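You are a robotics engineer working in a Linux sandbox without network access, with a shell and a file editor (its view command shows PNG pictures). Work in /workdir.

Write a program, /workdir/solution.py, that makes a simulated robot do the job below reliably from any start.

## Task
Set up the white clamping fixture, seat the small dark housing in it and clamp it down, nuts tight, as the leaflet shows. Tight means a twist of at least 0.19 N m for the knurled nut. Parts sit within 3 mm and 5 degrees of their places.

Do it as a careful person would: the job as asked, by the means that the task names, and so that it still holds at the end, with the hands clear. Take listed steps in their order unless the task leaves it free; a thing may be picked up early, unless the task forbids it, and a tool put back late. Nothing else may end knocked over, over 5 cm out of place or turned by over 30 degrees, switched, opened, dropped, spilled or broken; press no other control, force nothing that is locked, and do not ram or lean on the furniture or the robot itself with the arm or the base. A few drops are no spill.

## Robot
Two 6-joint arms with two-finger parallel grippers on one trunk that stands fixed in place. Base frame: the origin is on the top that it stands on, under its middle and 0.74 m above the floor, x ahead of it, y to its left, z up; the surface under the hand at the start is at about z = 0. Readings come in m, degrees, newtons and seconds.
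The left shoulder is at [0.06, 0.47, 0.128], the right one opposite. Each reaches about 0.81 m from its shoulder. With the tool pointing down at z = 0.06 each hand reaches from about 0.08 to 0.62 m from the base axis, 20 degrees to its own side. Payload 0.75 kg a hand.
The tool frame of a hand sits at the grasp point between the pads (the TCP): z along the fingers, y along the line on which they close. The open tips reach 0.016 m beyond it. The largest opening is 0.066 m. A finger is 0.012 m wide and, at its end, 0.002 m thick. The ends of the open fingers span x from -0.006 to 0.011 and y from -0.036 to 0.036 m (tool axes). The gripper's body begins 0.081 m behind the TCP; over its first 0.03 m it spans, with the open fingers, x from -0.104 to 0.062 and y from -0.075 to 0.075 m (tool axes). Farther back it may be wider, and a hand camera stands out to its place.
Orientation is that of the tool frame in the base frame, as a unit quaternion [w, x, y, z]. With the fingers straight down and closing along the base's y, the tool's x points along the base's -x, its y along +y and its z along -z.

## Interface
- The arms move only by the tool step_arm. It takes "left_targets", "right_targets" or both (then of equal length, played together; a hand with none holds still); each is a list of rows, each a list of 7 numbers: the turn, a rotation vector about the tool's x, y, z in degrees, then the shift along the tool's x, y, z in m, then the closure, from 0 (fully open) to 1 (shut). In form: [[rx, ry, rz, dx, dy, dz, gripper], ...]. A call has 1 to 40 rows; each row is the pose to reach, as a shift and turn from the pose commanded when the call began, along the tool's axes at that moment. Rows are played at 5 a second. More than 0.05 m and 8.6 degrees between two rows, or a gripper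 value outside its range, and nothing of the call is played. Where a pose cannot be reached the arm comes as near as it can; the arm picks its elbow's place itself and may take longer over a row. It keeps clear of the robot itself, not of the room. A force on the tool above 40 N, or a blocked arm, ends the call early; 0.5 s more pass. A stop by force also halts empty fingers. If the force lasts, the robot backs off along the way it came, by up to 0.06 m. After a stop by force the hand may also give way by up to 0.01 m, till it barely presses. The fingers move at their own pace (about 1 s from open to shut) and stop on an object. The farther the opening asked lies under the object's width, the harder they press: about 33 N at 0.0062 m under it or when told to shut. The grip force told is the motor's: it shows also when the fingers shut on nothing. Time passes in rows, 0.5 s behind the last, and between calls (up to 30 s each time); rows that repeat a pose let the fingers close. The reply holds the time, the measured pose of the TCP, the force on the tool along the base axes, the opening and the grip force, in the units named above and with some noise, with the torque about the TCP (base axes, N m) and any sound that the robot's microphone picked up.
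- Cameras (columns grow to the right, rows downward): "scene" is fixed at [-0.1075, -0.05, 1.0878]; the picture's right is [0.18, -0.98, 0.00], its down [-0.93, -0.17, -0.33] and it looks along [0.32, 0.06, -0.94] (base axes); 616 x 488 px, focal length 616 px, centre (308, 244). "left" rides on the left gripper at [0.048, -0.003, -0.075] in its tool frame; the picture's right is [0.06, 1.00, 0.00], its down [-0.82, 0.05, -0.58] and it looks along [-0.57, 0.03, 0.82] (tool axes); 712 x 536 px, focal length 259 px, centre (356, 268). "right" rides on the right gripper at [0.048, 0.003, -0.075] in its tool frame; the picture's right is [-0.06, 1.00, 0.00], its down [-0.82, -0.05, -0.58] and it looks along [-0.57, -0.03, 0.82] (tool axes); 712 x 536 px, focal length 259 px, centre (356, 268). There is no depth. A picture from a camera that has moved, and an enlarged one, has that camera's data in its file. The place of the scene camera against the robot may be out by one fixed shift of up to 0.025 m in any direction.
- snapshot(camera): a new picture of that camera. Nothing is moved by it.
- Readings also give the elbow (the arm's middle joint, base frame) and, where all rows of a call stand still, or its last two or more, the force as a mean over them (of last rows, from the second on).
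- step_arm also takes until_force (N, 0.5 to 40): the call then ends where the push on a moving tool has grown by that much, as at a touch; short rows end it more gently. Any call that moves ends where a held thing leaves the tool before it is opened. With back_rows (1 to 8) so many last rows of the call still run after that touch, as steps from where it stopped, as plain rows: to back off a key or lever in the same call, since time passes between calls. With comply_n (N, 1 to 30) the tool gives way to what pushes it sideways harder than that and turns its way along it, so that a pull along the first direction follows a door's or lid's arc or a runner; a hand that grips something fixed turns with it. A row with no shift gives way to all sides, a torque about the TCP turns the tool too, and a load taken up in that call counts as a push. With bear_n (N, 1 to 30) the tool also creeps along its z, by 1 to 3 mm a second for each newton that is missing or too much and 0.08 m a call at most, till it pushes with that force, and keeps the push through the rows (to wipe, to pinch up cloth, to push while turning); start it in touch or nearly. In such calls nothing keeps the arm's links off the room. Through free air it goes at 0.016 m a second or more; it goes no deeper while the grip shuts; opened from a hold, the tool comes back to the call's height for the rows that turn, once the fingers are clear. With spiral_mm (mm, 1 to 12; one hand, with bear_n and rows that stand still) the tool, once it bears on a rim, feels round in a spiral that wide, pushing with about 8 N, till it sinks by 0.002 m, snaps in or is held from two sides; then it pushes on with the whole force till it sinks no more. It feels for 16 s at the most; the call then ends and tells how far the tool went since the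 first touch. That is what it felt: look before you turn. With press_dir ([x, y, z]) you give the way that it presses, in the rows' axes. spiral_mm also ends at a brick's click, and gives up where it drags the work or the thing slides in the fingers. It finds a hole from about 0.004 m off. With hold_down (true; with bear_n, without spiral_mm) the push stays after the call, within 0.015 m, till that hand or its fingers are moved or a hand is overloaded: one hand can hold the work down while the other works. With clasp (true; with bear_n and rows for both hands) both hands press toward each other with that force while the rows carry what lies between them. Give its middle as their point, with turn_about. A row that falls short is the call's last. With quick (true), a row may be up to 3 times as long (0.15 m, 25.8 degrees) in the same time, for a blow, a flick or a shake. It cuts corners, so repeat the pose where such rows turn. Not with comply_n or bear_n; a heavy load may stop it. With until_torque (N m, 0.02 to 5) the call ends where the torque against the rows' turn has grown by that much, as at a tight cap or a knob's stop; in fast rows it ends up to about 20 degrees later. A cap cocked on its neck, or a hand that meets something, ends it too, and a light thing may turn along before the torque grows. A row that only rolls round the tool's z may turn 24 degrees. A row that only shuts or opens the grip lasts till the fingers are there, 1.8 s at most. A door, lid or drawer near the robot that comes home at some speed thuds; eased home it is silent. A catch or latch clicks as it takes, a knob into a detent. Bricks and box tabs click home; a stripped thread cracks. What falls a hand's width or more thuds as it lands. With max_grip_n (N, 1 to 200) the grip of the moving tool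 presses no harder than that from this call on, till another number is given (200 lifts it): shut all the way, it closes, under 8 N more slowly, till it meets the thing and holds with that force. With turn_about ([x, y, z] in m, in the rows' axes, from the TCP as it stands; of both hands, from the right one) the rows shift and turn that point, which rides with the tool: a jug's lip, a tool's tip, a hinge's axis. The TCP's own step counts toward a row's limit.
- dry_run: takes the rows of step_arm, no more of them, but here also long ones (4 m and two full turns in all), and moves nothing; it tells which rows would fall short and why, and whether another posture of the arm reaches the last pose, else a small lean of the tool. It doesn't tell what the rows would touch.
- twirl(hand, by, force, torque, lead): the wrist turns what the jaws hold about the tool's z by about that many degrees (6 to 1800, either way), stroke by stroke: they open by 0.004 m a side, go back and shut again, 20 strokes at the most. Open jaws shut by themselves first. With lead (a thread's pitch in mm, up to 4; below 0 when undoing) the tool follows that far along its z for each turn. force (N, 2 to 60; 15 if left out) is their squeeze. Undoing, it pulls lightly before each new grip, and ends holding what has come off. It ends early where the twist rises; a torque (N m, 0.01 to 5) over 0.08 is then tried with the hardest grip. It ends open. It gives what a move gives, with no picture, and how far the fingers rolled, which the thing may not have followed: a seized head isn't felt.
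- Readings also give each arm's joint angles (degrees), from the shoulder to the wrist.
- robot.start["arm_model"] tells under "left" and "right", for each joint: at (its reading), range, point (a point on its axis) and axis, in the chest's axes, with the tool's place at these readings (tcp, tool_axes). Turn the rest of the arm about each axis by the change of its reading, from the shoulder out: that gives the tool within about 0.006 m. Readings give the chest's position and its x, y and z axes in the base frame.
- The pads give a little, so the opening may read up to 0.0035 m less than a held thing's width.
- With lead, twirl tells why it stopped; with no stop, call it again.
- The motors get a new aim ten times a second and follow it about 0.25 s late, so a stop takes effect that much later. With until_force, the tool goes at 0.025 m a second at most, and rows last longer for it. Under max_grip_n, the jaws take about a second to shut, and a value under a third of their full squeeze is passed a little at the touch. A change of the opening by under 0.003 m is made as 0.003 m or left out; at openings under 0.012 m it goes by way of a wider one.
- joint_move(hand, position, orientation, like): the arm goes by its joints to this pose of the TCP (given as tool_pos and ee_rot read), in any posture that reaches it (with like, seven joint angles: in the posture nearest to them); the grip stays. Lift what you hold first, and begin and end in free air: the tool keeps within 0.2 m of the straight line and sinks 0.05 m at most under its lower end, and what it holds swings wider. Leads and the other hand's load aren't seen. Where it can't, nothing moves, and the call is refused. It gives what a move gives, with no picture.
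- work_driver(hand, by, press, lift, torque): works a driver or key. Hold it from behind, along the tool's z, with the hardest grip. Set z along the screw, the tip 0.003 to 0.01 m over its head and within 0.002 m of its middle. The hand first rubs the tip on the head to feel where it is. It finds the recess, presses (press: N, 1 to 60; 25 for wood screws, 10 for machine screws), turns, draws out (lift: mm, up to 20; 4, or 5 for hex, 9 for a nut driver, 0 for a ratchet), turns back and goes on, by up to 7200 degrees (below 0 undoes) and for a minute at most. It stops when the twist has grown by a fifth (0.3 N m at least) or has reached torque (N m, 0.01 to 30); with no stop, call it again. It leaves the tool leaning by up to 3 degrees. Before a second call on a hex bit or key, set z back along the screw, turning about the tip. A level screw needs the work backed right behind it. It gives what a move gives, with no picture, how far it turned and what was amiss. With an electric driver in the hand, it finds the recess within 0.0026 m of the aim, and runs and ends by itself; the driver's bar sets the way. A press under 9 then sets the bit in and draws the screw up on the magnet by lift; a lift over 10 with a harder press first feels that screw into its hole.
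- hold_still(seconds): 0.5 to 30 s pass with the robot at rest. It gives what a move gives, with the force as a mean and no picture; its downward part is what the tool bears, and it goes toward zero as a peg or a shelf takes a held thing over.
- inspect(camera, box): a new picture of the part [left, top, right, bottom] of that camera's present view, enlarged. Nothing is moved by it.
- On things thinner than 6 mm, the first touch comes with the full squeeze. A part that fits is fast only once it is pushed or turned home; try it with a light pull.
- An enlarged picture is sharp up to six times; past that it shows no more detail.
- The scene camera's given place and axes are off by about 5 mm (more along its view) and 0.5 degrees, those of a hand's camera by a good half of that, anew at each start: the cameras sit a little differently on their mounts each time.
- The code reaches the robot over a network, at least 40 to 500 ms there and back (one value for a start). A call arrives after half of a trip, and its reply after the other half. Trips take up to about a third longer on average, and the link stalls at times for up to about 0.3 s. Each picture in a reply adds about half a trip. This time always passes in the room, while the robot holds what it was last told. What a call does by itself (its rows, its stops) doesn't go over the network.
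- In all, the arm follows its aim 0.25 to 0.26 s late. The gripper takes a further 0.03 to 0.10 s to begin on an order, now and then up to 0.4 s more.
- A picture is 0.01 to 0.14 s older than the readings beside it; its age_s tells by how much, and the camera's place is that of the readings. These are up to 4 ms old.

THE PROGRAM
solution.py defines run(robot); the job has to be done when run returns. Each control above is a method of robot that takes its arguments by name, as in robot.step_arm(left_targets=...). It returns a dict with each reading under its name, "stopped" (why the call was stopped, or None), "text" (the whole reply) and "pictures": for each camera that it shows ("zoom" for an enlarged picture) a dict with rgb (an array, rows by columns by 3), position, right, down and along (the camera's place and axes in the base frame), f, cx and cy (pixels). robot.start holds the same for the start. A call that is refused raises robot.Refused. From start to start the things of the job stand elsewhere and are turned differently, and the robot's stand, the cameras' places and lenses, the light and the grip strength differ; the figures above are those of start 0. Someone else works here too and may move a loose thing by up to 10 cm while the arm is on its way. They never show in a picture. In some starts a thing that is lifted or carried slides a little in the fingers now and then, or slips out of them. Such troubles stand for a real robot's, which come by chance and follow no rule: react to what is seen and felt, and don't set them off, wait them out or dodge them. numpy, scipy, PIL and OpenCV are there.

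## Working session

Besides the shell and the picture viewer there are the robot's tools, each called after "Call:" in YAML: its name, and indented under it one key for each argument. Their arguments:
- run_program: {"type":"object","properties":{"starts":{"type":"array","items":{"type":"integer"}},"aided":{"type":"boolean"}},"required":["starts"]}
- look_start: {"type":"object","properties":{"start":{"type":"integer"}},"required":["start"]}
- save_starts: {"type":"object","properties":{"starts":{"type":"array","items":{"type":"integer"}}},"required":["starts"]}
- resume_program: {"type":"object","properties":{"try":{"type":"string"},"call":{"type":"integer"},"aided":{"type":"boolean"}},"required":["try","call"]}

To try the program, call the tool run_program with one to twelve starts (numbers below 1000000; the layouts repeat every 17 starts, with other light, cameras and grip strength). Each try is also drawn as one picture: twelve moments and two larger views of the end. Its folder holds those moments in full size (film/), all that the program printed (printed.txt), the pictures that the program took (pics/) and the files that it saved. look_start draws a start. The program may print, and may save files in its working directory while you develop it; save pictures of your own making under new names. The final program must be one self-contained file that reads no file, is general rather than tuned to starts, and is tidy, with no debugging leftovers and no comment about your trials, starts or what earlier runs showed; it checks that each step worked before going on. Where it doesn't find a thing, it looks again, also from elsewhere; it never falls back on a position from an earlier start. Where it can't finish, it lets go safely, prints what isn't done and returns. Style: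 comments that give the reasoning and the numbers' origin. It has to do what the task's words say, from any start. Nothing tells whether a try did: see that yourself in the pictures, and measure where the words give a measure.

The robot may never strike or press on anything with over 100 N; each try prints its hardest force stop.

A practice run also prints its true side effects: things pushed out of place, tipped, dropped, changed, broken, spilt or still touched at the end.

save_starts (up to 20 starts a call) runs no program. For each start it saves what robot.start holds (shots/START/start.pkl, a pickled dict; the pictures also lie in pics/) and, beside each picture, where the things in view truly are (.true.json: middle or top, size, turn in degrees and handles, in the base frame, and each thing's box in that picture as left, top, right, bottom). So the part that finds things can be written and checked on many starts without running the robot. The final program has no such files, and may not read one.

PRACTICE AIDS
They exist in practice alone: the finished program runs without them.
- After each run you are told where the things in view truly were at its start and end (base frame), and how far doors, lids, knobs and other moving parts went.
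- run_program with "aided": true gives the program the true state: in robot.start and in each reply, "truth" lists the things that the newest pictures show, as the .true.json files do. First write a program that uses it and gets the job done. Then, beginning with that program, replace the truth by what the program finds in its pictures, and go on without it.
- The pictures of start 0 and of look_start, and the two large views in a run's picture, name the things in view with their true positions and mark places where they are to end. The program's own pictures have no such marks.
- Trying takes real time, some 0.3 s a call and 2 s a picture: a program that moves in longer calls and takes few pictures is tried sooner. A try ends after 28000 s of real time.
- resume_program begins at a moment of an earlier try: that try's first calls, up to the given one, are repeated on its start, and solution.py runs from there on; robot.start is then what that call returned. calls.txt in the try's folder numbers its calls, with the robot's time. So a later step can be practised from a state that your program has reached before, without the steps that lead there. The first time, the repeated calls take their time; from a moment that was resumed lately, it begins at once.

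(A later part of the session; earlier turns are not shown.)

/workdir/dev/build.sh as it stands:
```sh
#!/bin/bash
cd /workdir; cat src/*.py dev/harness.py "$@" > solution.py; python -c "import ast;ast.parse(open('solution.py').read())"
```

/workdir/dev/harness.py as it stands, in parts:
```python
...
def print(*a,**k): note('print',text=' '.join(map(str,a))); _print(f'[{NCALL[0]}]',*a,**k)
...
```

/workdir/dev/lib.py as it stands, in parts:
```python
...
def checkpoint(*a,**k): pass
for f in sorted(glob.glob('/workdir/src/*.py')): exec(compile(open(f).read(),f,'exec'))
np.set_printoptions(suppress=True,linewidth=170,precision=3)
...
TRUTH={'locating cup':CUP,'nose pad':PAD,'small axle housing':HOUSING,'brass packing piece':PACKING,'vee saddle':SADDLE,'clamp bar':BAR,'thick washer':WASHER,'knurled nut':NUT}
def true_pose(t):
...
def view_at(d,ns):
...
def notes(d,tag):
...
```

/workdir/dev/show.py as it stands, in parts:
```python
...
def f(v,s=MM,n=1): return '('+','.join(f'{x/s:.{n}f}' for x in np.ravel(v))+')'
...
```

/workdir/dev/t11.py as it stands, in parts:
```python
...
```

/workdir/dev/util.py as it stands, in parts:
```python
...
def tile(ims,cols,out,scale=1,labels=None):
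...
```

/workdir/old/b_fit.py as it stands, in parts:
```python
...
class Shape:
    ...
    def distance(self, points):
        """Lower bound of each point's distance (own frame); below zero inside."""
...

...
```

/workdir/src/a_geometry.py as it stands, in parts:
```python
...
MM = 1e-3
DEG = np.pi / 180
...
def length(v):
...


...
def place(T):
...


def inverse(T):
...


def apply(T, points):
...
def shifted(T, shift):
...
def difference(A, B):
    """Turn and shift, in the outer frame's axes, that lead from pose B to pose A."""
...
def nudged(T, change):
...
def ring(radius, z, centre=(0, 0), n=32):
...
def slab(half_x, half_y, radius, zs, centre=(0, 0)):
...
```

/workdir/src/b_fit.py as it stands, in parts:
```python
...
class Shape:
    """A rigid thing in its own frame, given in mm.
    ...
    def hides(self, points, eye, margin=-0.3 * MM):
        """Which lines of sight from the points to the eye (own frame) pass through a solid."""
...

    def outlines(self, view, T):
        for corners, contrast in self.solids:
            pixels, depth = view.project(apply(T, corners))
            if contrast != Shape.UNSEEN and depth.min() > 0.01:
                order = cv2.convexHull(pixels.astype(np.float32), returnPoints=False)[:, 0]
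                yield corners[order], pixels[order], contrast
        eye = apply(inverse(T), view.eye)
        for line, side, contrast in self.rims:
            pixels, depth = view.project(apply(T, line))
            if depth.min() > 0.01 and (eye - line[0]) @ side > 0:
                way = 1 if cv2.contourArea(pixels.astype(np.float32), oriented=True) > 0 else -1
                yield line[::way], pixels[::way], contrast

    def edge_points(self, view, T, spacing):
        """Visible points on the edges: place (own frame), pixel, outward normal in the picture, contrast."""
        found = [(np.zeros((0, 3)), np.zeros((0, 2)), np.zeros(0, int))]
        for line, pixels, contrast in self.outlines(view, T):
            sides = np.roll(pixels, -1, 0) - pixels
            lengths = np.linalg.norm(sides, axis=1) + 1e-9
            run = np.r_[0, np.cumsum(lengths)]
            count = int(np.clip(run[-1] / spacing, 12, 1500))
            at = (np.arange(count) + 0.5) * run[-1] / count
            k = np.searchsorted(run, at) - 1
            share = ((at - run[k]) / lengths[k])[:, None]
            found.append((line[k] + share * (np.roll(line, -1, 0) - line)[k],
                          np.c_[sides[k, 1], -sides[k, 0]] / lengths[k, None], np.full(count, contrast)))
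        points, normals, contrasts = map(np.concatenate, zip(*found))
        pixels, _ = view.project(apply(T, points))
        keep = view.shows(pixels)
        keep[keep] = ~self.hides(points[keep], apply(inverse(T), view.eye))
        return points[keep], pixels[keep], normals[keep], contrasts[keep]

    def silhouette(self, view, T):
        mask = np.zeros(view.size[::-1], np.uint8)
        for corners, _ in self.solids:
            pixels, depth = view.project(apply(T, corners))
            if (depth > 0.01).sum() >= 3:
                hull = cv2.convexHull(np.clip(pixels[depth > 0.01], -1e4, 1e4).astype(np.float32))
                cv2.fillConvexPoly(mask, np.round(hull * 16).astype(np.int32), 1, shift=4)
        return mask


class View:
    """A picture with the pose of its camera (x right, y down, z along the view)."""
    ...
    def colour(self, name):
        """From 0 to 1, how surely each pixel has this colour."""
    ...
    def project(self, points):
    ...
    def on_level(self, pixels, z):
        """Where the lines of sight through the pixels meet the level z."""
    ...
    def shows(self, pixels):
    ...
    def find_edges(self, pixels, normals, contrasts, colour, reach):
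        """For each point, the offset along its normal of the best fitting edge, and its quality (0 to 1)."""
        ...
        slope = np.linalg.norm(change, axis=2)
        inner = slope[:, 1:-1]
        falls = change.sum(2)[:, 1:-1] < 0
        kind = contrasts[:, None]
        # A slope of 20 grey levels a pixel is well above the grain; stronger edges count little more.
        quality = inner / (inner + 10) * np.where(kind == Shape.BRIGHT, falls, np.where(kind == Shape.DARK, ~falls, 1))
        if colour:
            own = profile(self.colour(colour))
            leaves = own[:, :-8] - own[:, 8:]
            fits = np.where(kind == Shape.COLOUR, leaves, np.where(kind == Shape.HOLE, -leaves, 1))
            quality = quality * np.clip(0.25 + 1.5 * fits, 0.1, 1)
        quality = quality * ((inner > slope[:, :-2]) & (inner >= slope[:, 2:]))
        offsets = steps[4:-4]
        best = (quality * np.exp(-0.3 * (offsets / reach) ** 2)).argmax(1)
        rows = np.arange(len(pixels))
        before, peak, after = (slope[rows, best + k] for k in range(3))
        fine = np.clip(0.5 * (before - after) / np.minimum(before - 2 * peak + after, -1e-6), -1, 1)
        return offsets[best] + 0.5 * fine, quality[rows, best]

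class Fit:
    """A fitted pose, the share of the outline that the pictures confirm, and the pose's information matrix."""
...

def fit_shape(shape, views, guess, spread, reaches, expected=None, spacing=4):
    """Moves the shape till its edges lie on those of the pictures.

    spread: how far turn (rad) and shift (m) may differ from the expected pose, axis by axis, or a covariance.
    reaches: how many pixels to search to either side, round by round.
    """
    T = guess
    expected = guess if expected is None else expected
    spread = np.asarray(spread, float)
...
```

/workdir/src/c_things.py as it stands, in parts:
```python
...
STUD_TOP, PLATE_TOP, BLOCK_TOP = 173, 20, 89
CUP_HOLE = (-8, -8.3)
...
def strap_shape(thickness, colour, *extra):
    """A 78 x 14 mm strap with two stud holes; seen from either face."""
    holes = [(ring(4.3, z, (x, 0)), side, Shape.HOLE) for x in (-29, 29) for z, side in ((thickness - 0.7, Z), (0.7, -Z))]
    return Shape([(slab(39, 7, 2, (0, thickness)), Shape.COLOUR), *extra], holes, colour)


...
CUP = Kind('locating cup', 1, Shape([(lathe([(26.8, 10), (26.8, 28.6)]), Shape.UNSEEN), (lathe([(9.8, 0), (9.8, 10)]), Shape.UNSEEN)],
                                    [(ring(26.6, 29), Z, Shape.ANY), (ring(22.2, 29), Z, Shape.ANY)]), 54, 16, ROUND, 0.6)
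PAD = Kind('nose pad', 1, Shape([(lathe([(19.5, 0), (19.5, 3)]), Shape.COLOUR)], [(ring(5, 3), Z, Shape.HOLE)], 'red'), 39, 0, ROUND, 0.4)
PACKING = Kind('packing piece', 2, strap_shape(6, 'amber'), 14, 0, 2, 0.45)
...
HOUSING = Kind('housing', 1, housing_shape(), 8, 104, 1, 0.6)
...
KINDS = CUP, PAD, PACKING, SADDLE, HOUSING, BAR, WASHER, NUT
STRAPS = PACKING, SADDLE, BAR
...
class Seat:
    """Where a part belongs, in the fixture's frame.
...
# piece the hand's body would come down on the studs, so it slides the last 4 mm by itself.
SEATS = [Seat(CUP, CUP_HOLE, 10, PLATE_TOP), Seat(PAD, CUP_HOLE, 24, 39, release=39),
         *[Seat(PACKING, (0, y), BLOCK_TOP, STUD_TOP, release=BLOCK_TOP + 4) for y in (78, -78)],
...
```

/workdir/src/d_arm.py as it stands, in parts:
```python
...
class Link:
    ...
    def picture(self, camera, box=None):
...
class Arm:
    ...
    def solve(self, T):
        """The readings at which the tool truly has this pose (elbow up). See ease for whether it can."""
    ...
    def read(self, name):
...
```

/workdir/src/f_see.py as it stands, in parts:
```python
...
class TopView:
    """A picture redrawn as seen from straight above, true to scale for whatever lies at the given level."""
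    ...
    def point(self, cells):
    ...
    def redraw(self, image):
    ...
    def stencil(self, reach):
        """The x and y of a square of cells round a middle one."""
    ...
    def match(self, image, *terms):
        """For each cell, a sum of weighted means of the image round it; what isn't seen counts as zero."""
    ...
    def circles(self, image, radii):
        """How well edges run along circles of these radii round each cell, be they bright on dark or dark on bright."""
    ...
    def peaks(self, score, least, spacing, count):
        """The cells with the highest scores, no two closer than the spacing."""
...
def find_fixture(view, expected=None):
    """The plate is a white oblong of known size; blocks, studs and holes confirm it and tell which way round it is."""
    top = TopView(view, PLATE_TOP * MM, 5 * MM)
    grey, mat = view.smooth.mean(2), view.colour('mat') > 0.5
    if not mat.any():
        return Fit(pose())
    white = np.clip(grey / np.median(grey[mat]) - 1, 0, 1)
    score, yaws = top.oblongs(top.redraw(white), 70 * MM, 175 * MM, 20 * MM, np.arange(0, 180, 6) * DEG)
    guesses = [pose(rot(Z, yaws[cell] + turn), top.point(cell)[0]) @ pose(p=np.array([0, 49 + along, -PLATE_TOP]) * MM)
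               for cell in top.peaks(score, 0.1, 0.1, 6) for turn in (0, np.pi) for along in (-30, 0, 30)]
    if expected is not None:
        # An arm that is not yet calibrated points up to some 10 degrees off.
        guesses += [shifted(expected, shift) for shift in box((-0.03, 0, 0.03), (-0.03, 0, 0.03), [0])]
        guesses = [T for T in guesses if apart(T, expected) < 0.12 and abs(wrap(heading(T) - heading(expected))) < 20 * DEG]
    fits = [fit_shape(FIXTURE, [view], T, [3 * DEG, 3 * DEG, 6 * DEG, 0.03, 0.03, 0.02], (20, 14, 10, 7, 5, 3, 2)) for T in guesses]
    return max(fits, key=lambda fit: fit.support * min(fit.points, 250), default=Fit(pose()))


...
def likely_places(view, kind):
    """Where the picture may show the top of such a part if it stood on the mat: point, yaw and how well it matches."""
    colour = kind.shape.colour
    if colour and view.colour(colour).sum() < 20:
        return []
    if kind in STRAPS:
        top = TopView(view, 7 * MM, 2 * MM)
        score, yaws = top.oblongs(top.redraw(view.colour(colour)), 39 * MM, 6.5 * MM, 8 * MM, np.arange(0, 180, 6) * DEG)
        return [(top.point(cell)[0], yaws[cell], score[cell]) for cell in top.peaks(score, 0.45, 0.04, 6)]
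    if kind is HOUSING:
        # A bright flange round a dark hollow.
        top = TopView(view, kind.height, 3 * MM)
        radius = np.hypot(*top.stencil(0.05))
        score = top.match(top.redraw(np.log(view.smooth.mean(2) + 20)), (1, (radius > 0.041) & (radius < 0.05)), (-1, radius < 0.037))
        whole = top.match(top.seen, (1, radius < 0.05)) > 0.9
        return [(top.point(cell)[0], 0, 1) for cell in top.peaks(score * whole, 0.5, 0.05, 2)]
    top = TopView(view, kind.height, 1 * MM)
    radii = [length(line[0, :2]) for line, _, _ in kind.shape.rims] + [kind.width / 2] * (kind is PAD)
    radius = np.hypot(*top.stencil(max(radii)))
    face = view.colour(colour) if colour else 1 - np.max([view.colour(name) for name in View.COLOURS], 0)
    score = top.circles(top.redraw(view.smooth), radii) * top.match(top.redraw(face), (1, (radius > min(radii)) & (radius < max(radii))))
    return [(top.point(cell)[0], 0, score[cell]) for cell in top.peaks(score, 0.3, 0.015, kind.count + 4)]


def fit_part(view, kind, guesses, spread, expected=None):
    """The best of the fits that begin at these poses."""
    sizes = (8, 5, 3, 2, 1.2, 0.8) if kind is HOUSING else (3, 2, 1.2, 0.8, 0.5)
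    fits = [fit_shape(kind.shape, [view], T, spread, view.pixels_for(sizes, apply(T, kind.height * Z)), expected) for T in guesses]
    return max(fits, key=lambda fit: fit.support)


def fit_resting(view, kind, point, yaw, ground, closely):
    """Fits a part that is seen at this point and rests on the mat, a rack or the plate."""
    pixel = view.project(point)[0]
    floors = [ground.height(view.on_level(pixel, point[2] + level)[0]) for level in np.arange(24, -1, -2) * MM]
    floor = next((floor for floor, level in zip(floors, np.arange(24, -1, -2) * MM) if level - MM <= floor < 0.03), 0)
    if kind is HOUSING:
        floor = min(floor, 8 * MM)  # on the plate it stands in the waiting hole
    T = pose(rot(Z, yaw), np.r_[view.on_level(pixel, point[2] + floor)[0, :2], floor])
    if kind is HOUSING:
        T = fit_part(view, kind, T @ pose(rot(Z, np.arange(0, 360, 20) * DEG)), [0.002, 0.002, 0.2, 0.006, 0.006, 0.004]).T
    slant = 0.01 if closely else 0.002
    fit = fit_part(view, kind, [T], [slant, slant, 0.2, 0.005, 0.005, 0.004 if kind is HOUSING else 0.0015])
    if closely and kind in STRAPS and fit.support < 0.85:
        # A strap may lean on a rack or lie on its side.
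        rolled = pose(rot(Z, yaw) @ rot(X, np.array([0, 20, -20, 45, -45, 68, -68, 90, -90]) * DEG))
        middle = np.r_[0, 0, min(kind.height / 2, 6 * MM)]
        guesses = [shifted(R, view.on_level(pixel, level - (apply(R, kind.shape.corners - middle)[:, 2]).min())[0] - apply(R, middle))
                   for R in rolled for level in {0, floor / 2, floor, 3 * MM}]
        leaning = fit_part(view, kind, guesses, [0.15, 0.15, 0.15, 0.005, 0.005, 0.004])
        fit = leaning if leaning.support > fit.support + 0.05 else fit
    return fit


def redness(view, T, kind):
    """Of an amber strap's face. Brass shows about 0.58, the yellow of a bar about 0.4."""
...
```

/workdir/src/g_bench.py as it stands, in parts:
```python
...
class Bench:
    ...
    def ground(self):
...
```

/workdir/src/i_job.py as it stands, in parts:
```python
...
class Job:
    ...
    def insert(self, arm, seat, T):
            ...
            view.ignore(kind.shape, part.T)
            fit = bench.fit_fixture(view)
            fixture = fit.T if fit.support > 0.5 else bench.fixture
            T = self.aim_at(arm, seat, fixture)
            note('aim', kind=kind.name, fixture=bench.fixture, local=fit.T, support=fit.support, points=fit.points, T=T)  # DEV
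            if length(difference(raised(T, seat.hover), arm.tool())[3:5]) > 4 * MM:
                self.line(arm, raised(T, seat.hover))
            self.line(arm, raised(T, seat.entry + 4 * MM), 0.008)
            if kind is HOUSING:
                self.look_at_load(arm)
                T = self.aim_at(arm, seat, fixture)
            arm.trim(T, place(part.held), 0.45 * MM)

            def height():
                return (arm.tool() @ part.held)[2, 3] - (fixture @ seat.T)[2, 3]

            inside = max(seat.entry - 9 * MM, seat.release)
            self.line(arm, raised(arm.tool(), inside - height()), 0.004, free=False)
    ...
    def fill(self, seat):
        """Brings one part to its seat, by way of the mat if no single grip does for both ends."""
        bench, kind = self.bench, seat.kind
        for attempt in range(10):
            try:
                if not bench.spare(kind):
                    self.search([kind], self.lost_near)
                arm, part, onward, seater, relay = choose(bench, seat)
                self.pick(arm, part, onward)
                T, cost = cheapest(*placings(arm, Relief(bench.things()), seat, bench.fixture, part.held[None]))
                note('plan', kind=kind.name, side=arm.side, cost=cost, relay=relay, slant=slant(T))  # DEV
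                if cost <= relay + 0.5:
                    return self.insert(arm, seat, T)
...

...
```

View /workdir/tmp/a.png

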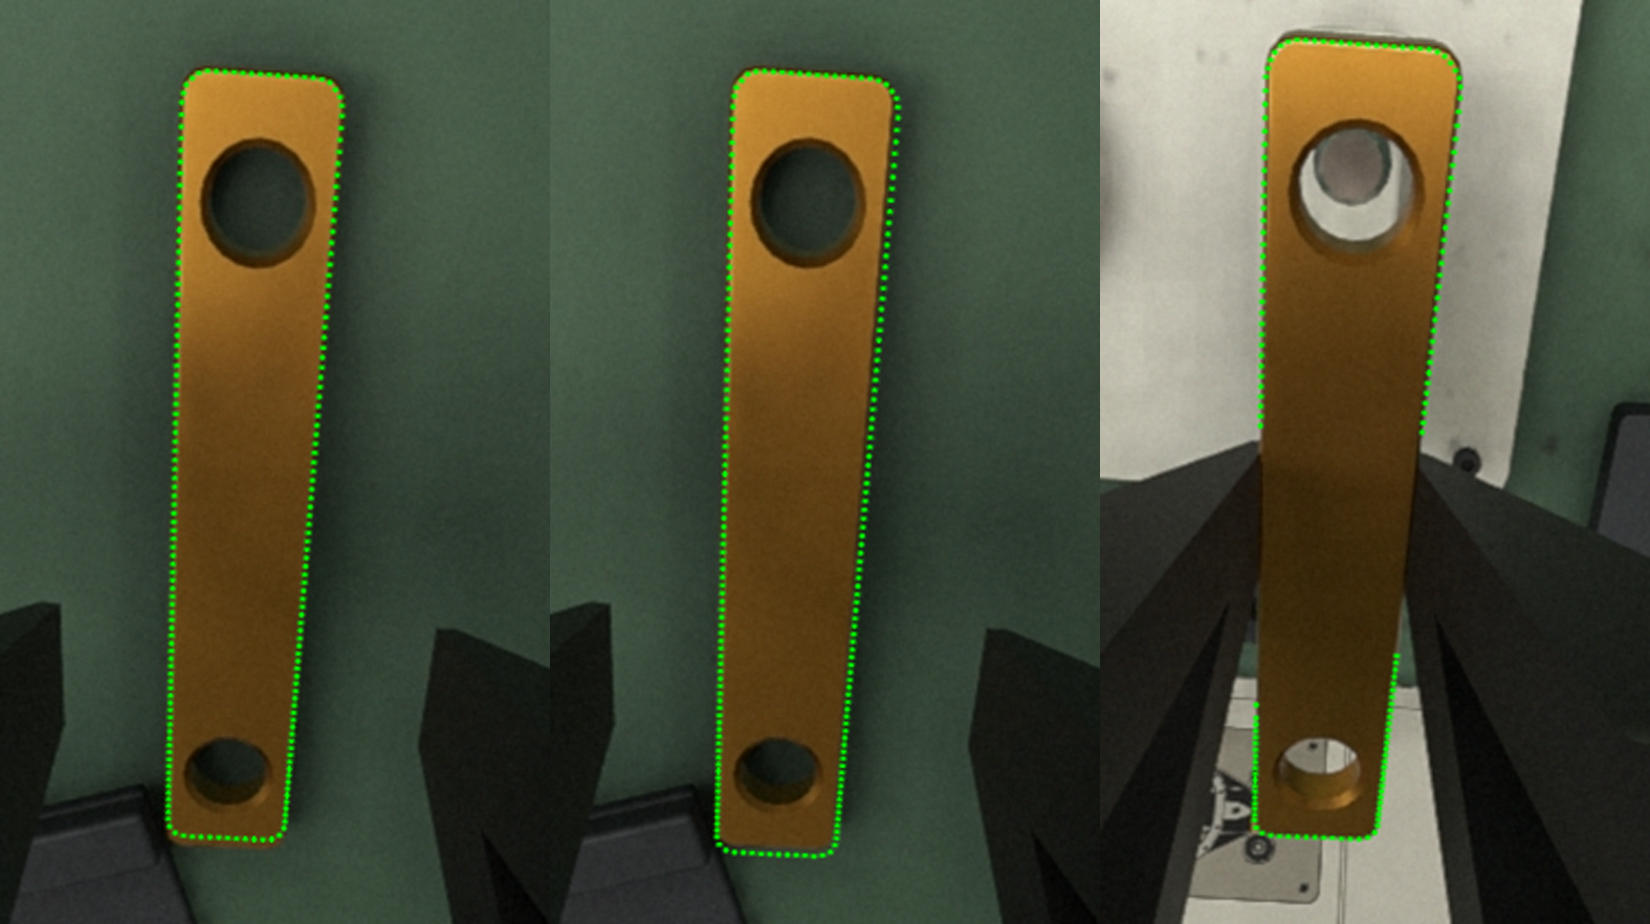

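```bash
cd /workdir; python - <<'E'
def sub(p,*pairs):
    s=open(p).read()
    for a,b in zip(pairs[::2],pairs[1::2]):
        assert s.count(a)==1,(p,a,s.count(a)); s=s.replace(a,b)
    open(p,'w').write(s)
open('dev/ed.py','w').write('''def sub(p,*pairs):
    p='/workdir/src/'+p if '/' not in p else p
    s=open(p).read()
    for a,b in zip(pairs[::2],pairs[1::2]):
        assert s.count(a)==1,(p,a,s.count(a)); s=s.replace(a,b)
    open(p,'w').write(s)
def between(p,a,b,new):
    p='/workdir/src/'+p if '/' not in p else p
    s=open(p).read(); assert s.count(a)==1,(a,s.count(a)); i=s.index(a); j=len(s) if b is None else s.index(b,i); open(p,'w').write(s[:i]+new+s[j:])
''')
import sys; sys.path.insert(0,'dev'); from ed import *
between('b_fit.py','    def outlines(self','    def silhouette','''    def outlines(self, view, T):
        """The closed lines that the camera can see: number, points, pixels and contrast."""
        for number, (corners, contrast) in enumerate(self.solids):
            pixels, depth = view.project(apply(T, corners))
            if contrast != Shape.UNSEEN and depth.min() > 0.01:
                order = cv2.convexHull(pixels.astype(np.float32), returnPoints=False)[:, 0]
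                yield number, corners[order], pixels[order], contrast
        eye = apply(inverse(T), view.eye)
        for number, (line, side, contrast) in enumerate(self.rims, len(self.solids)):
            pixels, depth = view.project(apply(T, line))
            if depth.min() > 0.01 and (eye - line[0]) @ side > 0:
                way = 1 if cv2.contourArea(pixels.astype(np.float32), oriented=True) > 0 else -1
                yield number, line[::way], pixels[::way], contrast

    def edge_points(self, view, T, spacing):
        """Visible points on the edges: place (own frame), pixel, outward normal in the picture, contrast, line's number."""
        found = [(np.zeros((0, 3)), np.zeros((0, 2)), np.zeros((0, 2), int))]
        for number, line, pixels, contrast in self.outlines(view, T):
            sides = np.roll(pixels, -1, 0) - pixels
            lengths = np.linalg.norm(sides, axis=1) + 1e-9
            run = np.r_[0, np.cumsum(lengths)]
            count = int(np.clip(run[-1] / spacing, 12, 1500))
            at = (np.arange(count) + 0.5) * run[-1] / count
            k = np.searchsorted(run, at) - 1
            share = ((at - run[k]) / lengths[k])[:, None]
            found.append((line[k] + share * (np.roll(line, -1, 0) - line)[k],
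                          np.c_[sides[k, 1], -sides[k, 0]] / lengths[k, None], np.tile((contrast, number), (count, 1))))
        points, normals, labels = map(np.concatenate, zip(*found))
        pixels, _ = view.project(apply(T, points))
        keep = view.shows(pixels)
        keep[keep] = ~self.hides(points[keep], apply(inverse(T), view.eye))
        return points[keep], pixels[keep], normals[keep], *labels[keep].T

''')
between('b_fit.py','def fit_shape(',None,'''def fit_shape(shape, view, guess, spread, reaches, expected=None):
    """Moves the shape till its edges lie on those of the picture.

    spread: how far turn (rad) and shift (m) may differ from the expected pose, axis by axis, or a covariance.
    reaches: how many pixels to search to either side, round by round.
    By the light, a chamfer shows as part of a thing or of its surroundings. So each closed line may also swell
    or shrink by some 0.3 mm, which would otherwise be taken for a change of distance.
    """
    T = guess
    expected = guess if expected is None else expected
    spread = np.asarray(spread, float)
    swell = np.zeros(len(shape.solids) + len(shape.rims))
    stiffness = np.eye(6 + len(swell)) / (0.1 * MM) ** 2
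    stiffness[:6, :6] = np.linalg.inv(spread) if spread.ndim == 2 else np.diag(spread ** -2.0)
    for reach in reaches:
        points, pixels, normals, contrasts, lines = shape.edge_points(view, T, 4)
        if len(points) < 10:
            return Fit(T)
        points = apply(T, points)
        local = (points - view.eye) @ view.T[:3, :3]
        scale = view.f / local[:, 2:]
        pull = np.c_[normals, -(normals * local[:, :2]).sum(1) / local[:, 2]] * scale @ view.T[:3, :3].T
        J = np.c_[np.cross(points - T[:3, 3], pull), pull, np.eye(len(swell))[lines] * scale]
        offsets, quality = view.find_edges(pixels + normals * scale * swell[lines, None], normals, contrasts, shape.colour, reach)
        back, change = np.r_[difference(expected, T), -swell], np.zeros(J.shape[1])
        for k in range(7):
            weight = quality ** 2 / (1 + ((offsets - J @ change) / max(reach * 0.7 ** k, reach / 4, 0.6)) ** 2) ** 2
            # Neighbouring points share their errors, so each counts as a measurement good to about a pixel.
            information = J.T @ (J * weight[:, None])
            change = np.linalg.solve(information + stiffness, J.T @ (weight * offsets) + stiffness @ back)
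        T, swell = nudged(T, change[:6]), np.clip(swell + change[6:], -0.5 * MM, 0.5 * MM)
    confirmed = (quality > 0.3) & (np.abs(offsets - J @ change) < max(1.0, reach / 2))
    shared = information[:6, 6:] @ np.linalg.solve((information + stiffness)[6:, 6:], information[6:, :6])
    return Fit(T, confirmed.mean(), len(offsets), information[:6, :6] - shared)
''')
import re,glob
for p in glob.glob('src/*.py')+['dev/lib.py']:
    s=open(p).read(); t=s.replace(', [view], ',', view, ')
    if t!=s: open(p,'w').write(t)
sub('c_things.py','''    holes = [(ring(4.3, z, (x, 0)), side, Shape.HOLE) for x in (-29, 29) for z, side in ((thickness - 0.7, Z), (0.7, -Z))]
    return Shape([(slab(39, 7, 2, (0, thickness)), Shape.COLOUR), *extra], holes, colour)''','''    holes = [(ring(4.9, z, (x, 0)), side, Shape.ANY) for x in (-29, 29) for z, side in ((thickness, Z), (0, -Z))]
    return Shape([(slab(38.75, 6.75, 2, (0, thickness)), Shape.COLOUR), *extra], holes, colour)''',
'[(ring(5, 3), Z, Shape.HOLE)]','[(ring(5.7, 3), Z, Shape.ANY)]')
E
grep -n "HOLE\b" src/*.py | grep -v CUP_HOLE
cd dev; cat > e1.py <<'E'
from lib import *
from show import f,dd
# refit the close looks and loads of runs, free in depth
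K={k.name:k for k in KINDS}
for d in sys.argv[1:]:
    P=notes(d,'pick'); Ld=notes(d,'load'); V=dict(zip([n for n,_ in P+Ld],view_at(d,[n for n,_ in P+Ld])))
    for n,k in P:
        v,m,tr=V[n]; kind=K[k['kind']]; t=min([t for t in tr if TRUTH.get(t['name']) is kind],key=lambda t:length(np.array(t['centre'])-place(k['after'])))
        a=fit_part(v,kind,[k['after']],[.01,.01,.1,.005,.005,.01]); b=fit_part(v,kind,[k['after']],[.1,.1,.1,.005,.005,.01])
        print(n,'pick',kind.name,'z true',f(true_pose(t)[2,3]),'old',f(k['after'][2,3]),'new',f(place(a.T)-place(true_pose(t))),f'{a.support:.2f}','free',f(difference(b.T,a.T)[:3],DEG),f(b.T[2,3]),f'{b.support:.2f}')
    for n,k in Ld:
        v,m,tr=V[n]; kind=K[k['kind']]; T=m['tool']@k['after']; b=fit_part(v,kind,[T],[.1,.1,.1,.005,.005,.01])
        print(n,'load',kind.name,f(place(k['after'])),f(place(inverse(m['tool'])@b.T)),f(difference(inverse(m['tool'])@b.T,k['after'])[:3],DEG),f'{b.support:.2f}')
E
python e1.py 011_start13 011_start10
```

```text
src/b_fit.py:9:    COLOUR (HOLE: that colour outside); an UNSEEN solid only hides and blocks.
src/b_fit.py:11:    BRIGHT, DARK, ANY, COLOUR, HOLE, UNSEEN = range(6)
src/b_fit.py:171:            fits = np.where(kind == Shape.COLOUR, leaves, np.where(kind == Shape.HOLE, -leaves, 1))
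43 pick locating cup z true (0.7) old (-0.4) new (3.9,0.4,-1.1) 1.00 free (-0.0,0.0,-0.0) (-0.4) 1.00
80 pick nose pad z true (22.5) old (23.2) new (3.5,-0.3,0.7) 0.87 free (0.0,0.1,-0.0) (23.2) 0.86
102 pick packing piece z true (0.0) old (-3.8) new (3.9,-0.7,-0.0) 0.88 free (-0.4,0.0,0.0) (-0.2) 0.86
122 pick packing piece z true (8.0) old (3.5) new (4.8,-0.3,-2.4) 0.77 free (-0.3,3.7,0.1) (7.1) 0.80
137 pick packing piece z true (0.0) old (-5.2) new (1.4,0.9,0.2) 0.88 free (0.3,0.5,0.0) (0.1) 0.88
51 load locating cup (5.3,0.1,31.2) (5.2,0.1,31.3) (-0.1,-0.0,-0.3) 1.00
53 load locating cup (5.6,0.0,31.1) (5.4,0.1,31.2) (-0.1,-0.1,-0.2) 0.82
87 load nose pad (-0.2,-0.2,17.6) (-0.1,-0.2,17.5) (0.0,-0.4,0.3) 0.74
89 load nose pad (-0.5,-0.2,18.2) (-0.2,-0.2,17.7) (-0.0,-0.3,-0.1) 0.87
108 load packing piece (1.8,-0.2,18.8) (2.4,-0.1,16.2) (0.1,3.0,-0.2) 0.85
110 load packing piece (1.7,-0.2,17.1) (2.8,-0.1,15.3) (-1.1,0.8,-0.0) 0.80
129 load packing piece (0.9,-0.5,18.6) (1.8,-0.6,14.6) (-3.9,5.3,0.0) 0.79
131 load packing piece (1.0,-0.5,18.1) (1.7,-0.4,14.5) (-3.2,4.6,-0.5) 0.86
43 pick locating cup z true (0.7) old (-0.9) new (-4.1,-1.6,-1.6) 1.00 free (-0.0,-0.0,0.0) (-0.9) 1.00
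59 pick locating cup z true (0.7) old (0.1) new (-5.5,-4.1,-0.5) 0.98 free (-0.1,-0.0,0.1) (0.2) 0.98
84 pick nose pad z true (22.5) old (23.1) new (-0.9,-7.3,1.0) 1.00 free (-1.8,0.7,-0.2) (23.4) 0.99
100 pick nose pad z true (0.5) old (1.1) new (-4.4,-4.8,0.8) 0.91 free (-0.8,2.9,0.4) (0.6) 0.99
123 pick packing piece z true (0.0) old (-5.3) new (-1.1,-5.9,-0.1) 0.92 free (0.3,-0.4,0.0) (0.3) 0.91
127 pick packing piece z true (0.0) old (-5.2) new (-2.4,-5.0,-0.2) 0.85 free (-0.2,-0.2,-0.0) (-0.1) 0.85
52 load locating cup (-8.7,0.0,29.8) (-8.6,0.0,29.9) (0.1,0.3,-0.1) 1.00
54 load locating cup (-9.3,0.1,29.3) (-8.4,0.2,30.1) (-0.2,2.9,-0.0) 0.88
68 load locating cup (-1.1,-0.0,31.8) (-1.1,-0.1,31.8) (0.2,0.0,-0.3) 0.93
70 load locating cup (-0.7,0.2,31.6) (-0.8,0.2,31.7) (0.0,-0.1,-0.0) 0.81
93 load nose pad (0.9,0.2,14.6) (0.4,0.2,15.9) (-0.1,-4.3,-0.9) 0.94
95 load nose pad (0.8,0.2,14.7) (0.5,0.2,15.9) (-0.1,-5.1,-0.6) 0.74
108 load nose pad (3.2,0.2,16.5) (3.1,0.1,17.5) (-0.2,-4.2,0.0) 0.72
110 load nose pad (3.4,0.1,16.3) (3.2,0.1,17.0) (0.3,-2.8,-0.3) 0.93
```

```bash
cd /workdir; python - <<'E'
import sys; sys.path.insert(0,'dev'); from ed import *
sub('b_fit.py','COLOUR (HOLE: that colour outside); an UNSEEN','COLOUR; an UNSEEN','BRIGHT, DARK, ANY, COLOUR, HOLE, UNSEEN = range(6)','BRIGHT, DARK, ANY, COLOUR, UNSEEN = range(5)',
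'''            leaves = own[:, :-8] - own[:, 8:]
            fits = np.where(kind == Shape.COLOUR, leaves, np.where(kind == Shape.HOLE, -leaves, 1))
''','''            fits = np.where(kind == Shape.COLOUR, own[:, :-8] - own[:, 8:], 1)
''')
between('f_see.py','    top = TopView(view, kind.height, 1 * MM)','def fit_part','''    if kind is PAD:
        top = TopView(view, 12 * MM, 2 * MM)
        radius = np.hypot(*top.stencil(0.03))
        score = top.match(top.redraw(view.colour(colour)), (1, radius < 0.019), (-0.7, (radius > 0.023) & (radius < 0.03)))
        return [(top.point(cell)[0], 0, score[cell]) for cell in top.peaks(score, 0.4, 0.04, 2)]
    # Steel rings: round edges, with none of the bench's colours between them.
    top = TopView(view, kind.height, 1 * MM)
    radii = [length(line[0, :2]) for line, _, _ in kind.shape.rims]
    radius = np.hypot(*top.stencil(max(radii)))
    grey = 1 - np.max([view.colour(name) for name in View.COLOURS], 0)
    score = top.circles(top.redraw(view.smooth), radii) * top.match(top.redraw(grey), (1, (radius > min(radii)) & (radius < max(radii))))
    return [(top.point(cell)[0], 0, score[cell]) for cell in top.peaks(score, 0.3, 0.015, kind.count + 4)]


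''')
between('f_see.py','    floors = [ground.height(','    if kind is HOUSING:\n        floor','''    middle = kind.height / 2 if kind in STRAPS else kind.height
    # Down the line of sight, till the part would meet what is under it.
    levels = np.arange(24, -1, -2) * MM
    floors = [ground.height(view.on_level(pixel, level + middle)[0]) for level in levels]
    floor = next((floor for floor, level in zip(floors, levels) if level - MM <= floor < 0.03), 0)
''')
sub('f_see.py','np.r_[view.on_level(pixel, point[2] + floor)[0, :2], floor])','np.r_[view.on_level(pixel, floor + middle)[0, :2], floor])',
"        middle = np.r_[0, 0, min(kind.height / 2, 6 * MM)]","        middle = min(middle, 6 * MM) * Z",
"        fit = leaning if leaning.support > fit.support + 0.05 else fit\n    return fit","""        fit = leaning if leaning.support > fit.support + 0.05 else fit
    lowest = apply(fit.T, kind.shape.corners)[:, 2].min()
    if lowest < 0:
        fit.T = shifted(fit.T, (view.eye - place(fit.T)) * lowest / (fit.T[2, 3] - view.eye[2]))
    return fit""")
sub('f_see.py',"    middle = kind.height / 2 if kind in STRAPS else kind.height\n","    middle = min(kind.height, 7 * MM) if kind in STRAPS else kind.height\n","middle = min(middle, 6 * MM) * Z","middle = min(kind.height / 2, 6 * MM) * Z")
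sub('c_things.py','Seat(CUP, CUP_HOLE, 10, PLATE_TOP)','Seat(CUP, CUP_HOLE, 11, PLATE_TOP)','Seat(PAD, CUP_HOLE, 24, 39, release=39)','Seat(PAD, CUP_HOLE, 24.5, 40, release=40)')
sub('i_job.py',"for attempt in range(10):","for attempt in range(6):")
E
cd dev; python t11.py 0 5 8 11; cd ..; dev/build.sh
```

```text
0 6.0 lack [] cup 1(0.61) | pad 1(0.83) | piece 1(0.75) 1(0.69) | saddle 1(0.62) 1(0.55) | housing 1(1.00) | bar 1(0.64) 5(0.45) | washer 1(0.99) 1(0.97) 1(0.89) 1(0.89) | nut 1(0.75) 1(0.66) 82(0.63) 1(0.62)
5 6.8 lack ['packing piece'] cup 0(0.77) | pad 1(0.85) | piece 1(0.73) | saddle 1(0.69) 1(0.59) | housing 1(0.99) | bar 1(0.69) 1(0.68) | washer 1(0.92) 1(0.90) 1(0.87) 1(0.76) | nut 1(0.69) 1(0.66) 214(0.64) 1(0.60)
8 8.1 lack [] cup 1(0.68) | pad 1(0.87) | piece 1(0.72) 1(0.63) | saddle 1(0.65) 1(0.57) | housing 1(1.00) | bar 1(0.69) 2(0.64) | washer 1(0.93) 1(0.92) 1(0.75) 1(0.69) | nut 0(0.77) 70(0.67) 1(0.61) 1(0.57)
11 7.5 lack [] cup 0(0.74) | pad 1(0.82) | piece 1(0.74) 1(0.69) | saddle 1(0.54) 1(0.50) | housing 1(1.00) | bar 1(0.75) 1(0.69) | washer 1(0.98) 1(0.97) 1(0.97) 1(0.97) | nut 1(0.75) 1(0.69) 61(0.64) 2(0.63)
```

Call:
run_program:
  starts: [10,13]
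  aided: true

```text
start 10: the program ran to its end; ended at 821 s after 442 calls; force stops 0; side effects: none; picture: runs/012_start10/film.png
truly, at the start (base frame, m): locating cup middle [0.063, -0.165, 0.015], turned -72.0 degrees; nose pad middle [0.45, -0.005, 0.024], turned -90.0 degrees; small axle housing middle [0.359, -0.422, 0.068], turned 0.0 degrees; brass packing piece middle [0.248, -0.055, 0.003], turned -72.0 degrees; vee saddle middle [0.209, -0.159, 0.012], turned -2.0 degrees; clamp bar middle [0.226, -0.527, 0.006], turned -135.0 degrees; brass packing piece middle [0.298, 0.012, 0.003], turned -82.0 degrees; vee saddle middle [0.468, -0.16, 0.012], turned 12.0 degrees; clamp bar middle [0.474, -0.309, 0.006], turned 49.0 degrees; thick washer middle [0.379, 0.067, 0.003], turned 87.0 degrees; thick washer middle [0.218, 0.046, 0.003], turned -20.0 degrees; thick washer middle [0.334, 0.098, 0.003], turned 127.0 degrees; thick washer middle [0.164, -0.282, 0.003], turned 20.0 degrees; knurled nut middle [0.139, 0.055, 0.01], turned 52.0 degrees; knurled nut middle [0.162, -0.107, 0.01], turned 11.0 degrees; knurled nut middle [0.243, -0.242, 0.01], turned -51.0 degrees
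truly, at the end (base frame, m): locating cup middle [0.362, -0.27, 0.026], turned 57.0 degrees; nose pad middle [0.362, -0.27, 0.025], turned -159.0 degrees; small axle housing middle [0.37, -0.264, 0.087], turned -90.0 degrees; brass packing piece middle [0.37, -0.339, 0.092], turned -91.0 degrees; vee saddle middle [0.37, -0.184, 0.107], turned -90.0 degrees; clamp bar middle [0.37, -0.183, 0.149], turned -90.0 degrees; vee saddle middle [0.37, -0.339, 0.107], turned 90.0 degrees; clamp bar middle [0.37, -0.339, 0.15], turned 90.0 degrees; thick washer middle [0.341, -0.184, 0.16], turned 71.0 degrees; thick washer middle [0.399, -0.183, 0.156], turned -83.0 degrees; thick washer middle [0.398, -0.339, 0.16], turned 80.0 degrees; thick washer middle [0.34, -0.339, 0.157], turned 19.0 degrees; knurled nut middle [0.139, 0.055, 0.01], turned 52.0 degrees; knurled nut middle [0.162, -0.107, 0.01], turned 11.0 degrees; knurled nut middle [0.469, -0.374, 0.012], turned 172.0 degrees; knurled nut middle [0.139, -0.22, 0.01], turned 68.0 degrees
[116] unconfirmed nose pad 0.27 [109.1 112.6  -2.8  -0.5  -0.2   0.3]
[275] Trying again: the thick washer is not where it was seen.
[401] the grip shut on nothing {'stopped': 'the grip shut on nothing', 'time': 735.8, 'fingers rolled': 240.0, 'strokes': 2}
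[406] unconfirmed knurled nut 0.26 [-53.6  13.8 -12.4   1.7   4.6 -18.2]
[409] Trying again: the knurled nut is not where it was seen.
[413] Trying again: the knurled nut is not where it was seen.
[418] Trying again: the knurled nut is not where it was seen.
[431] Trying again: the knurled nut is not where it was seen.
[435] Trying again: the knurled nut is not where it was seen.
[440] Trying again: the knurled nut is not where it was seen.
[442] Not done: the knurled nut could not be brought to its place.

start 13: the program ran to its end; ended at 705 s after 446 calls; force stops 2, the hardest at 40 N; side effects: none; picture: runs/012_start13/film.png
truly, at the start (base frame, m): locating cup middle [0.153, 0.169, 0.015], turned -116.0 degrees; nose pad middle [0.45, 0.295, 0.024], turned -90.0 degrees; small axle housing middle [0.367, -0.203, 0.06], turned 11.0 degrees; brass packing piece middle [0.353, 0.22, 0.011], turned -76.0 degrees; vee saddle middle [0.207, 0.432, 0.012], turned -80.0 degrees; clamp bar middle [0.193, -0.164, 0.006], turned 122.0 degrees; brass packing piece middle [0.294, 0.32, 0.003], turned -108.0 degrees; vee saddle middle [0.332, 0.405, 0.012], turned 58.0 degrees; clamp bar middle [0.221, 0.027, 0.006], turned -147.0 degrees; thick washer middle [0.238, 0.161, 0.003], turned -63.0 degrees; thick washer middle [0.067, 0.215, 0.003], turned -99.0 degrees; thick washer middle [0.07, 0.318, 0.003], turned -143.0 degrees; thick washer middle [0.235, 0.113, 0.003], turned 142.0 degrees; knurled nut middle [0.395, 0.322, 0.01], turned -87.0 degrees; knurled nut middle [0.142, 0.077, 0.01], turned -81.0 degrees; knurled nut middle [0.479, 0.098, 0.01], turned -132.0 degrees
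truly, at the end (base frame, m): locating cup middle [0.362, 0.031, 0.026], turned -54.0 degrees; nose pad middle [0.362, 0.031, 0.026], turned -120.0 degrees; small axle housing middle [0.167, -0.212, 0.033], turned 61.0 degrees; brass packing piece middle [0.37, -0.04, 0.092], turned -90.0 degrees; vee saddle middle [0.37, -0.039, 0.107], turned -90.0 degrees; clamp bar middle [0.205, -0.154, 0.006], turned 120.0 degrees; brass packing piece middle [0.37, 0.117, 0.092], turned -90.0 degrees; vee saddle middle [0.37, 0.117, 0.107], turned 90.0 degrees; clamp bar middle [0.221, 0.027, 0.006], turned -147.0 degrees; thick washer middle [0.238, 0.161, 0.003], turned -63.0 degrees; thick washer middle [0.067, 0.215, 0.003], turned -99.0 degrees; thick washer middle [0.07, 0.318, 0.003], turned -143.0 degrees; thick washer middle [0.235, 0.113, 0.003], turned 142.0 degrees; knurled nut middle [0.395, 0.322, 0.01], turned -87.0 degrees; knurled nut middle [0.142, 0.077, 0.01], turned -81.0 degrees; knurled nut middle [0.479, 0.098, 0.01], turned -132.0 degrees
[43] Trying again: the locating cup is not where it was seen.
[62] Trying again: the locating cup slipped out of the hand (stopped in row 6 (left hand): the held thing left the tool; the commanded pose is now the measured one).
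[118] unconfirmed nose pad 0.26 [33.1 60.   3.  -0.9  1.  -1. ]
[214] Trying again: the fingers shut to 23 mm on the vee saddle.
[272] Trying again: no place to put the housing down.
[286] Trying again: no place to put the housing down.
[294] Trying again: the housing is not where it was seen.
[344] Trying again: no way to bring a housing to its place.
[394] Trying again: no way to bring a housing to its place.
[444] Trying again: no way to bring a housing to its place.
[446] Not done: the housing could not be brought to its place.
```

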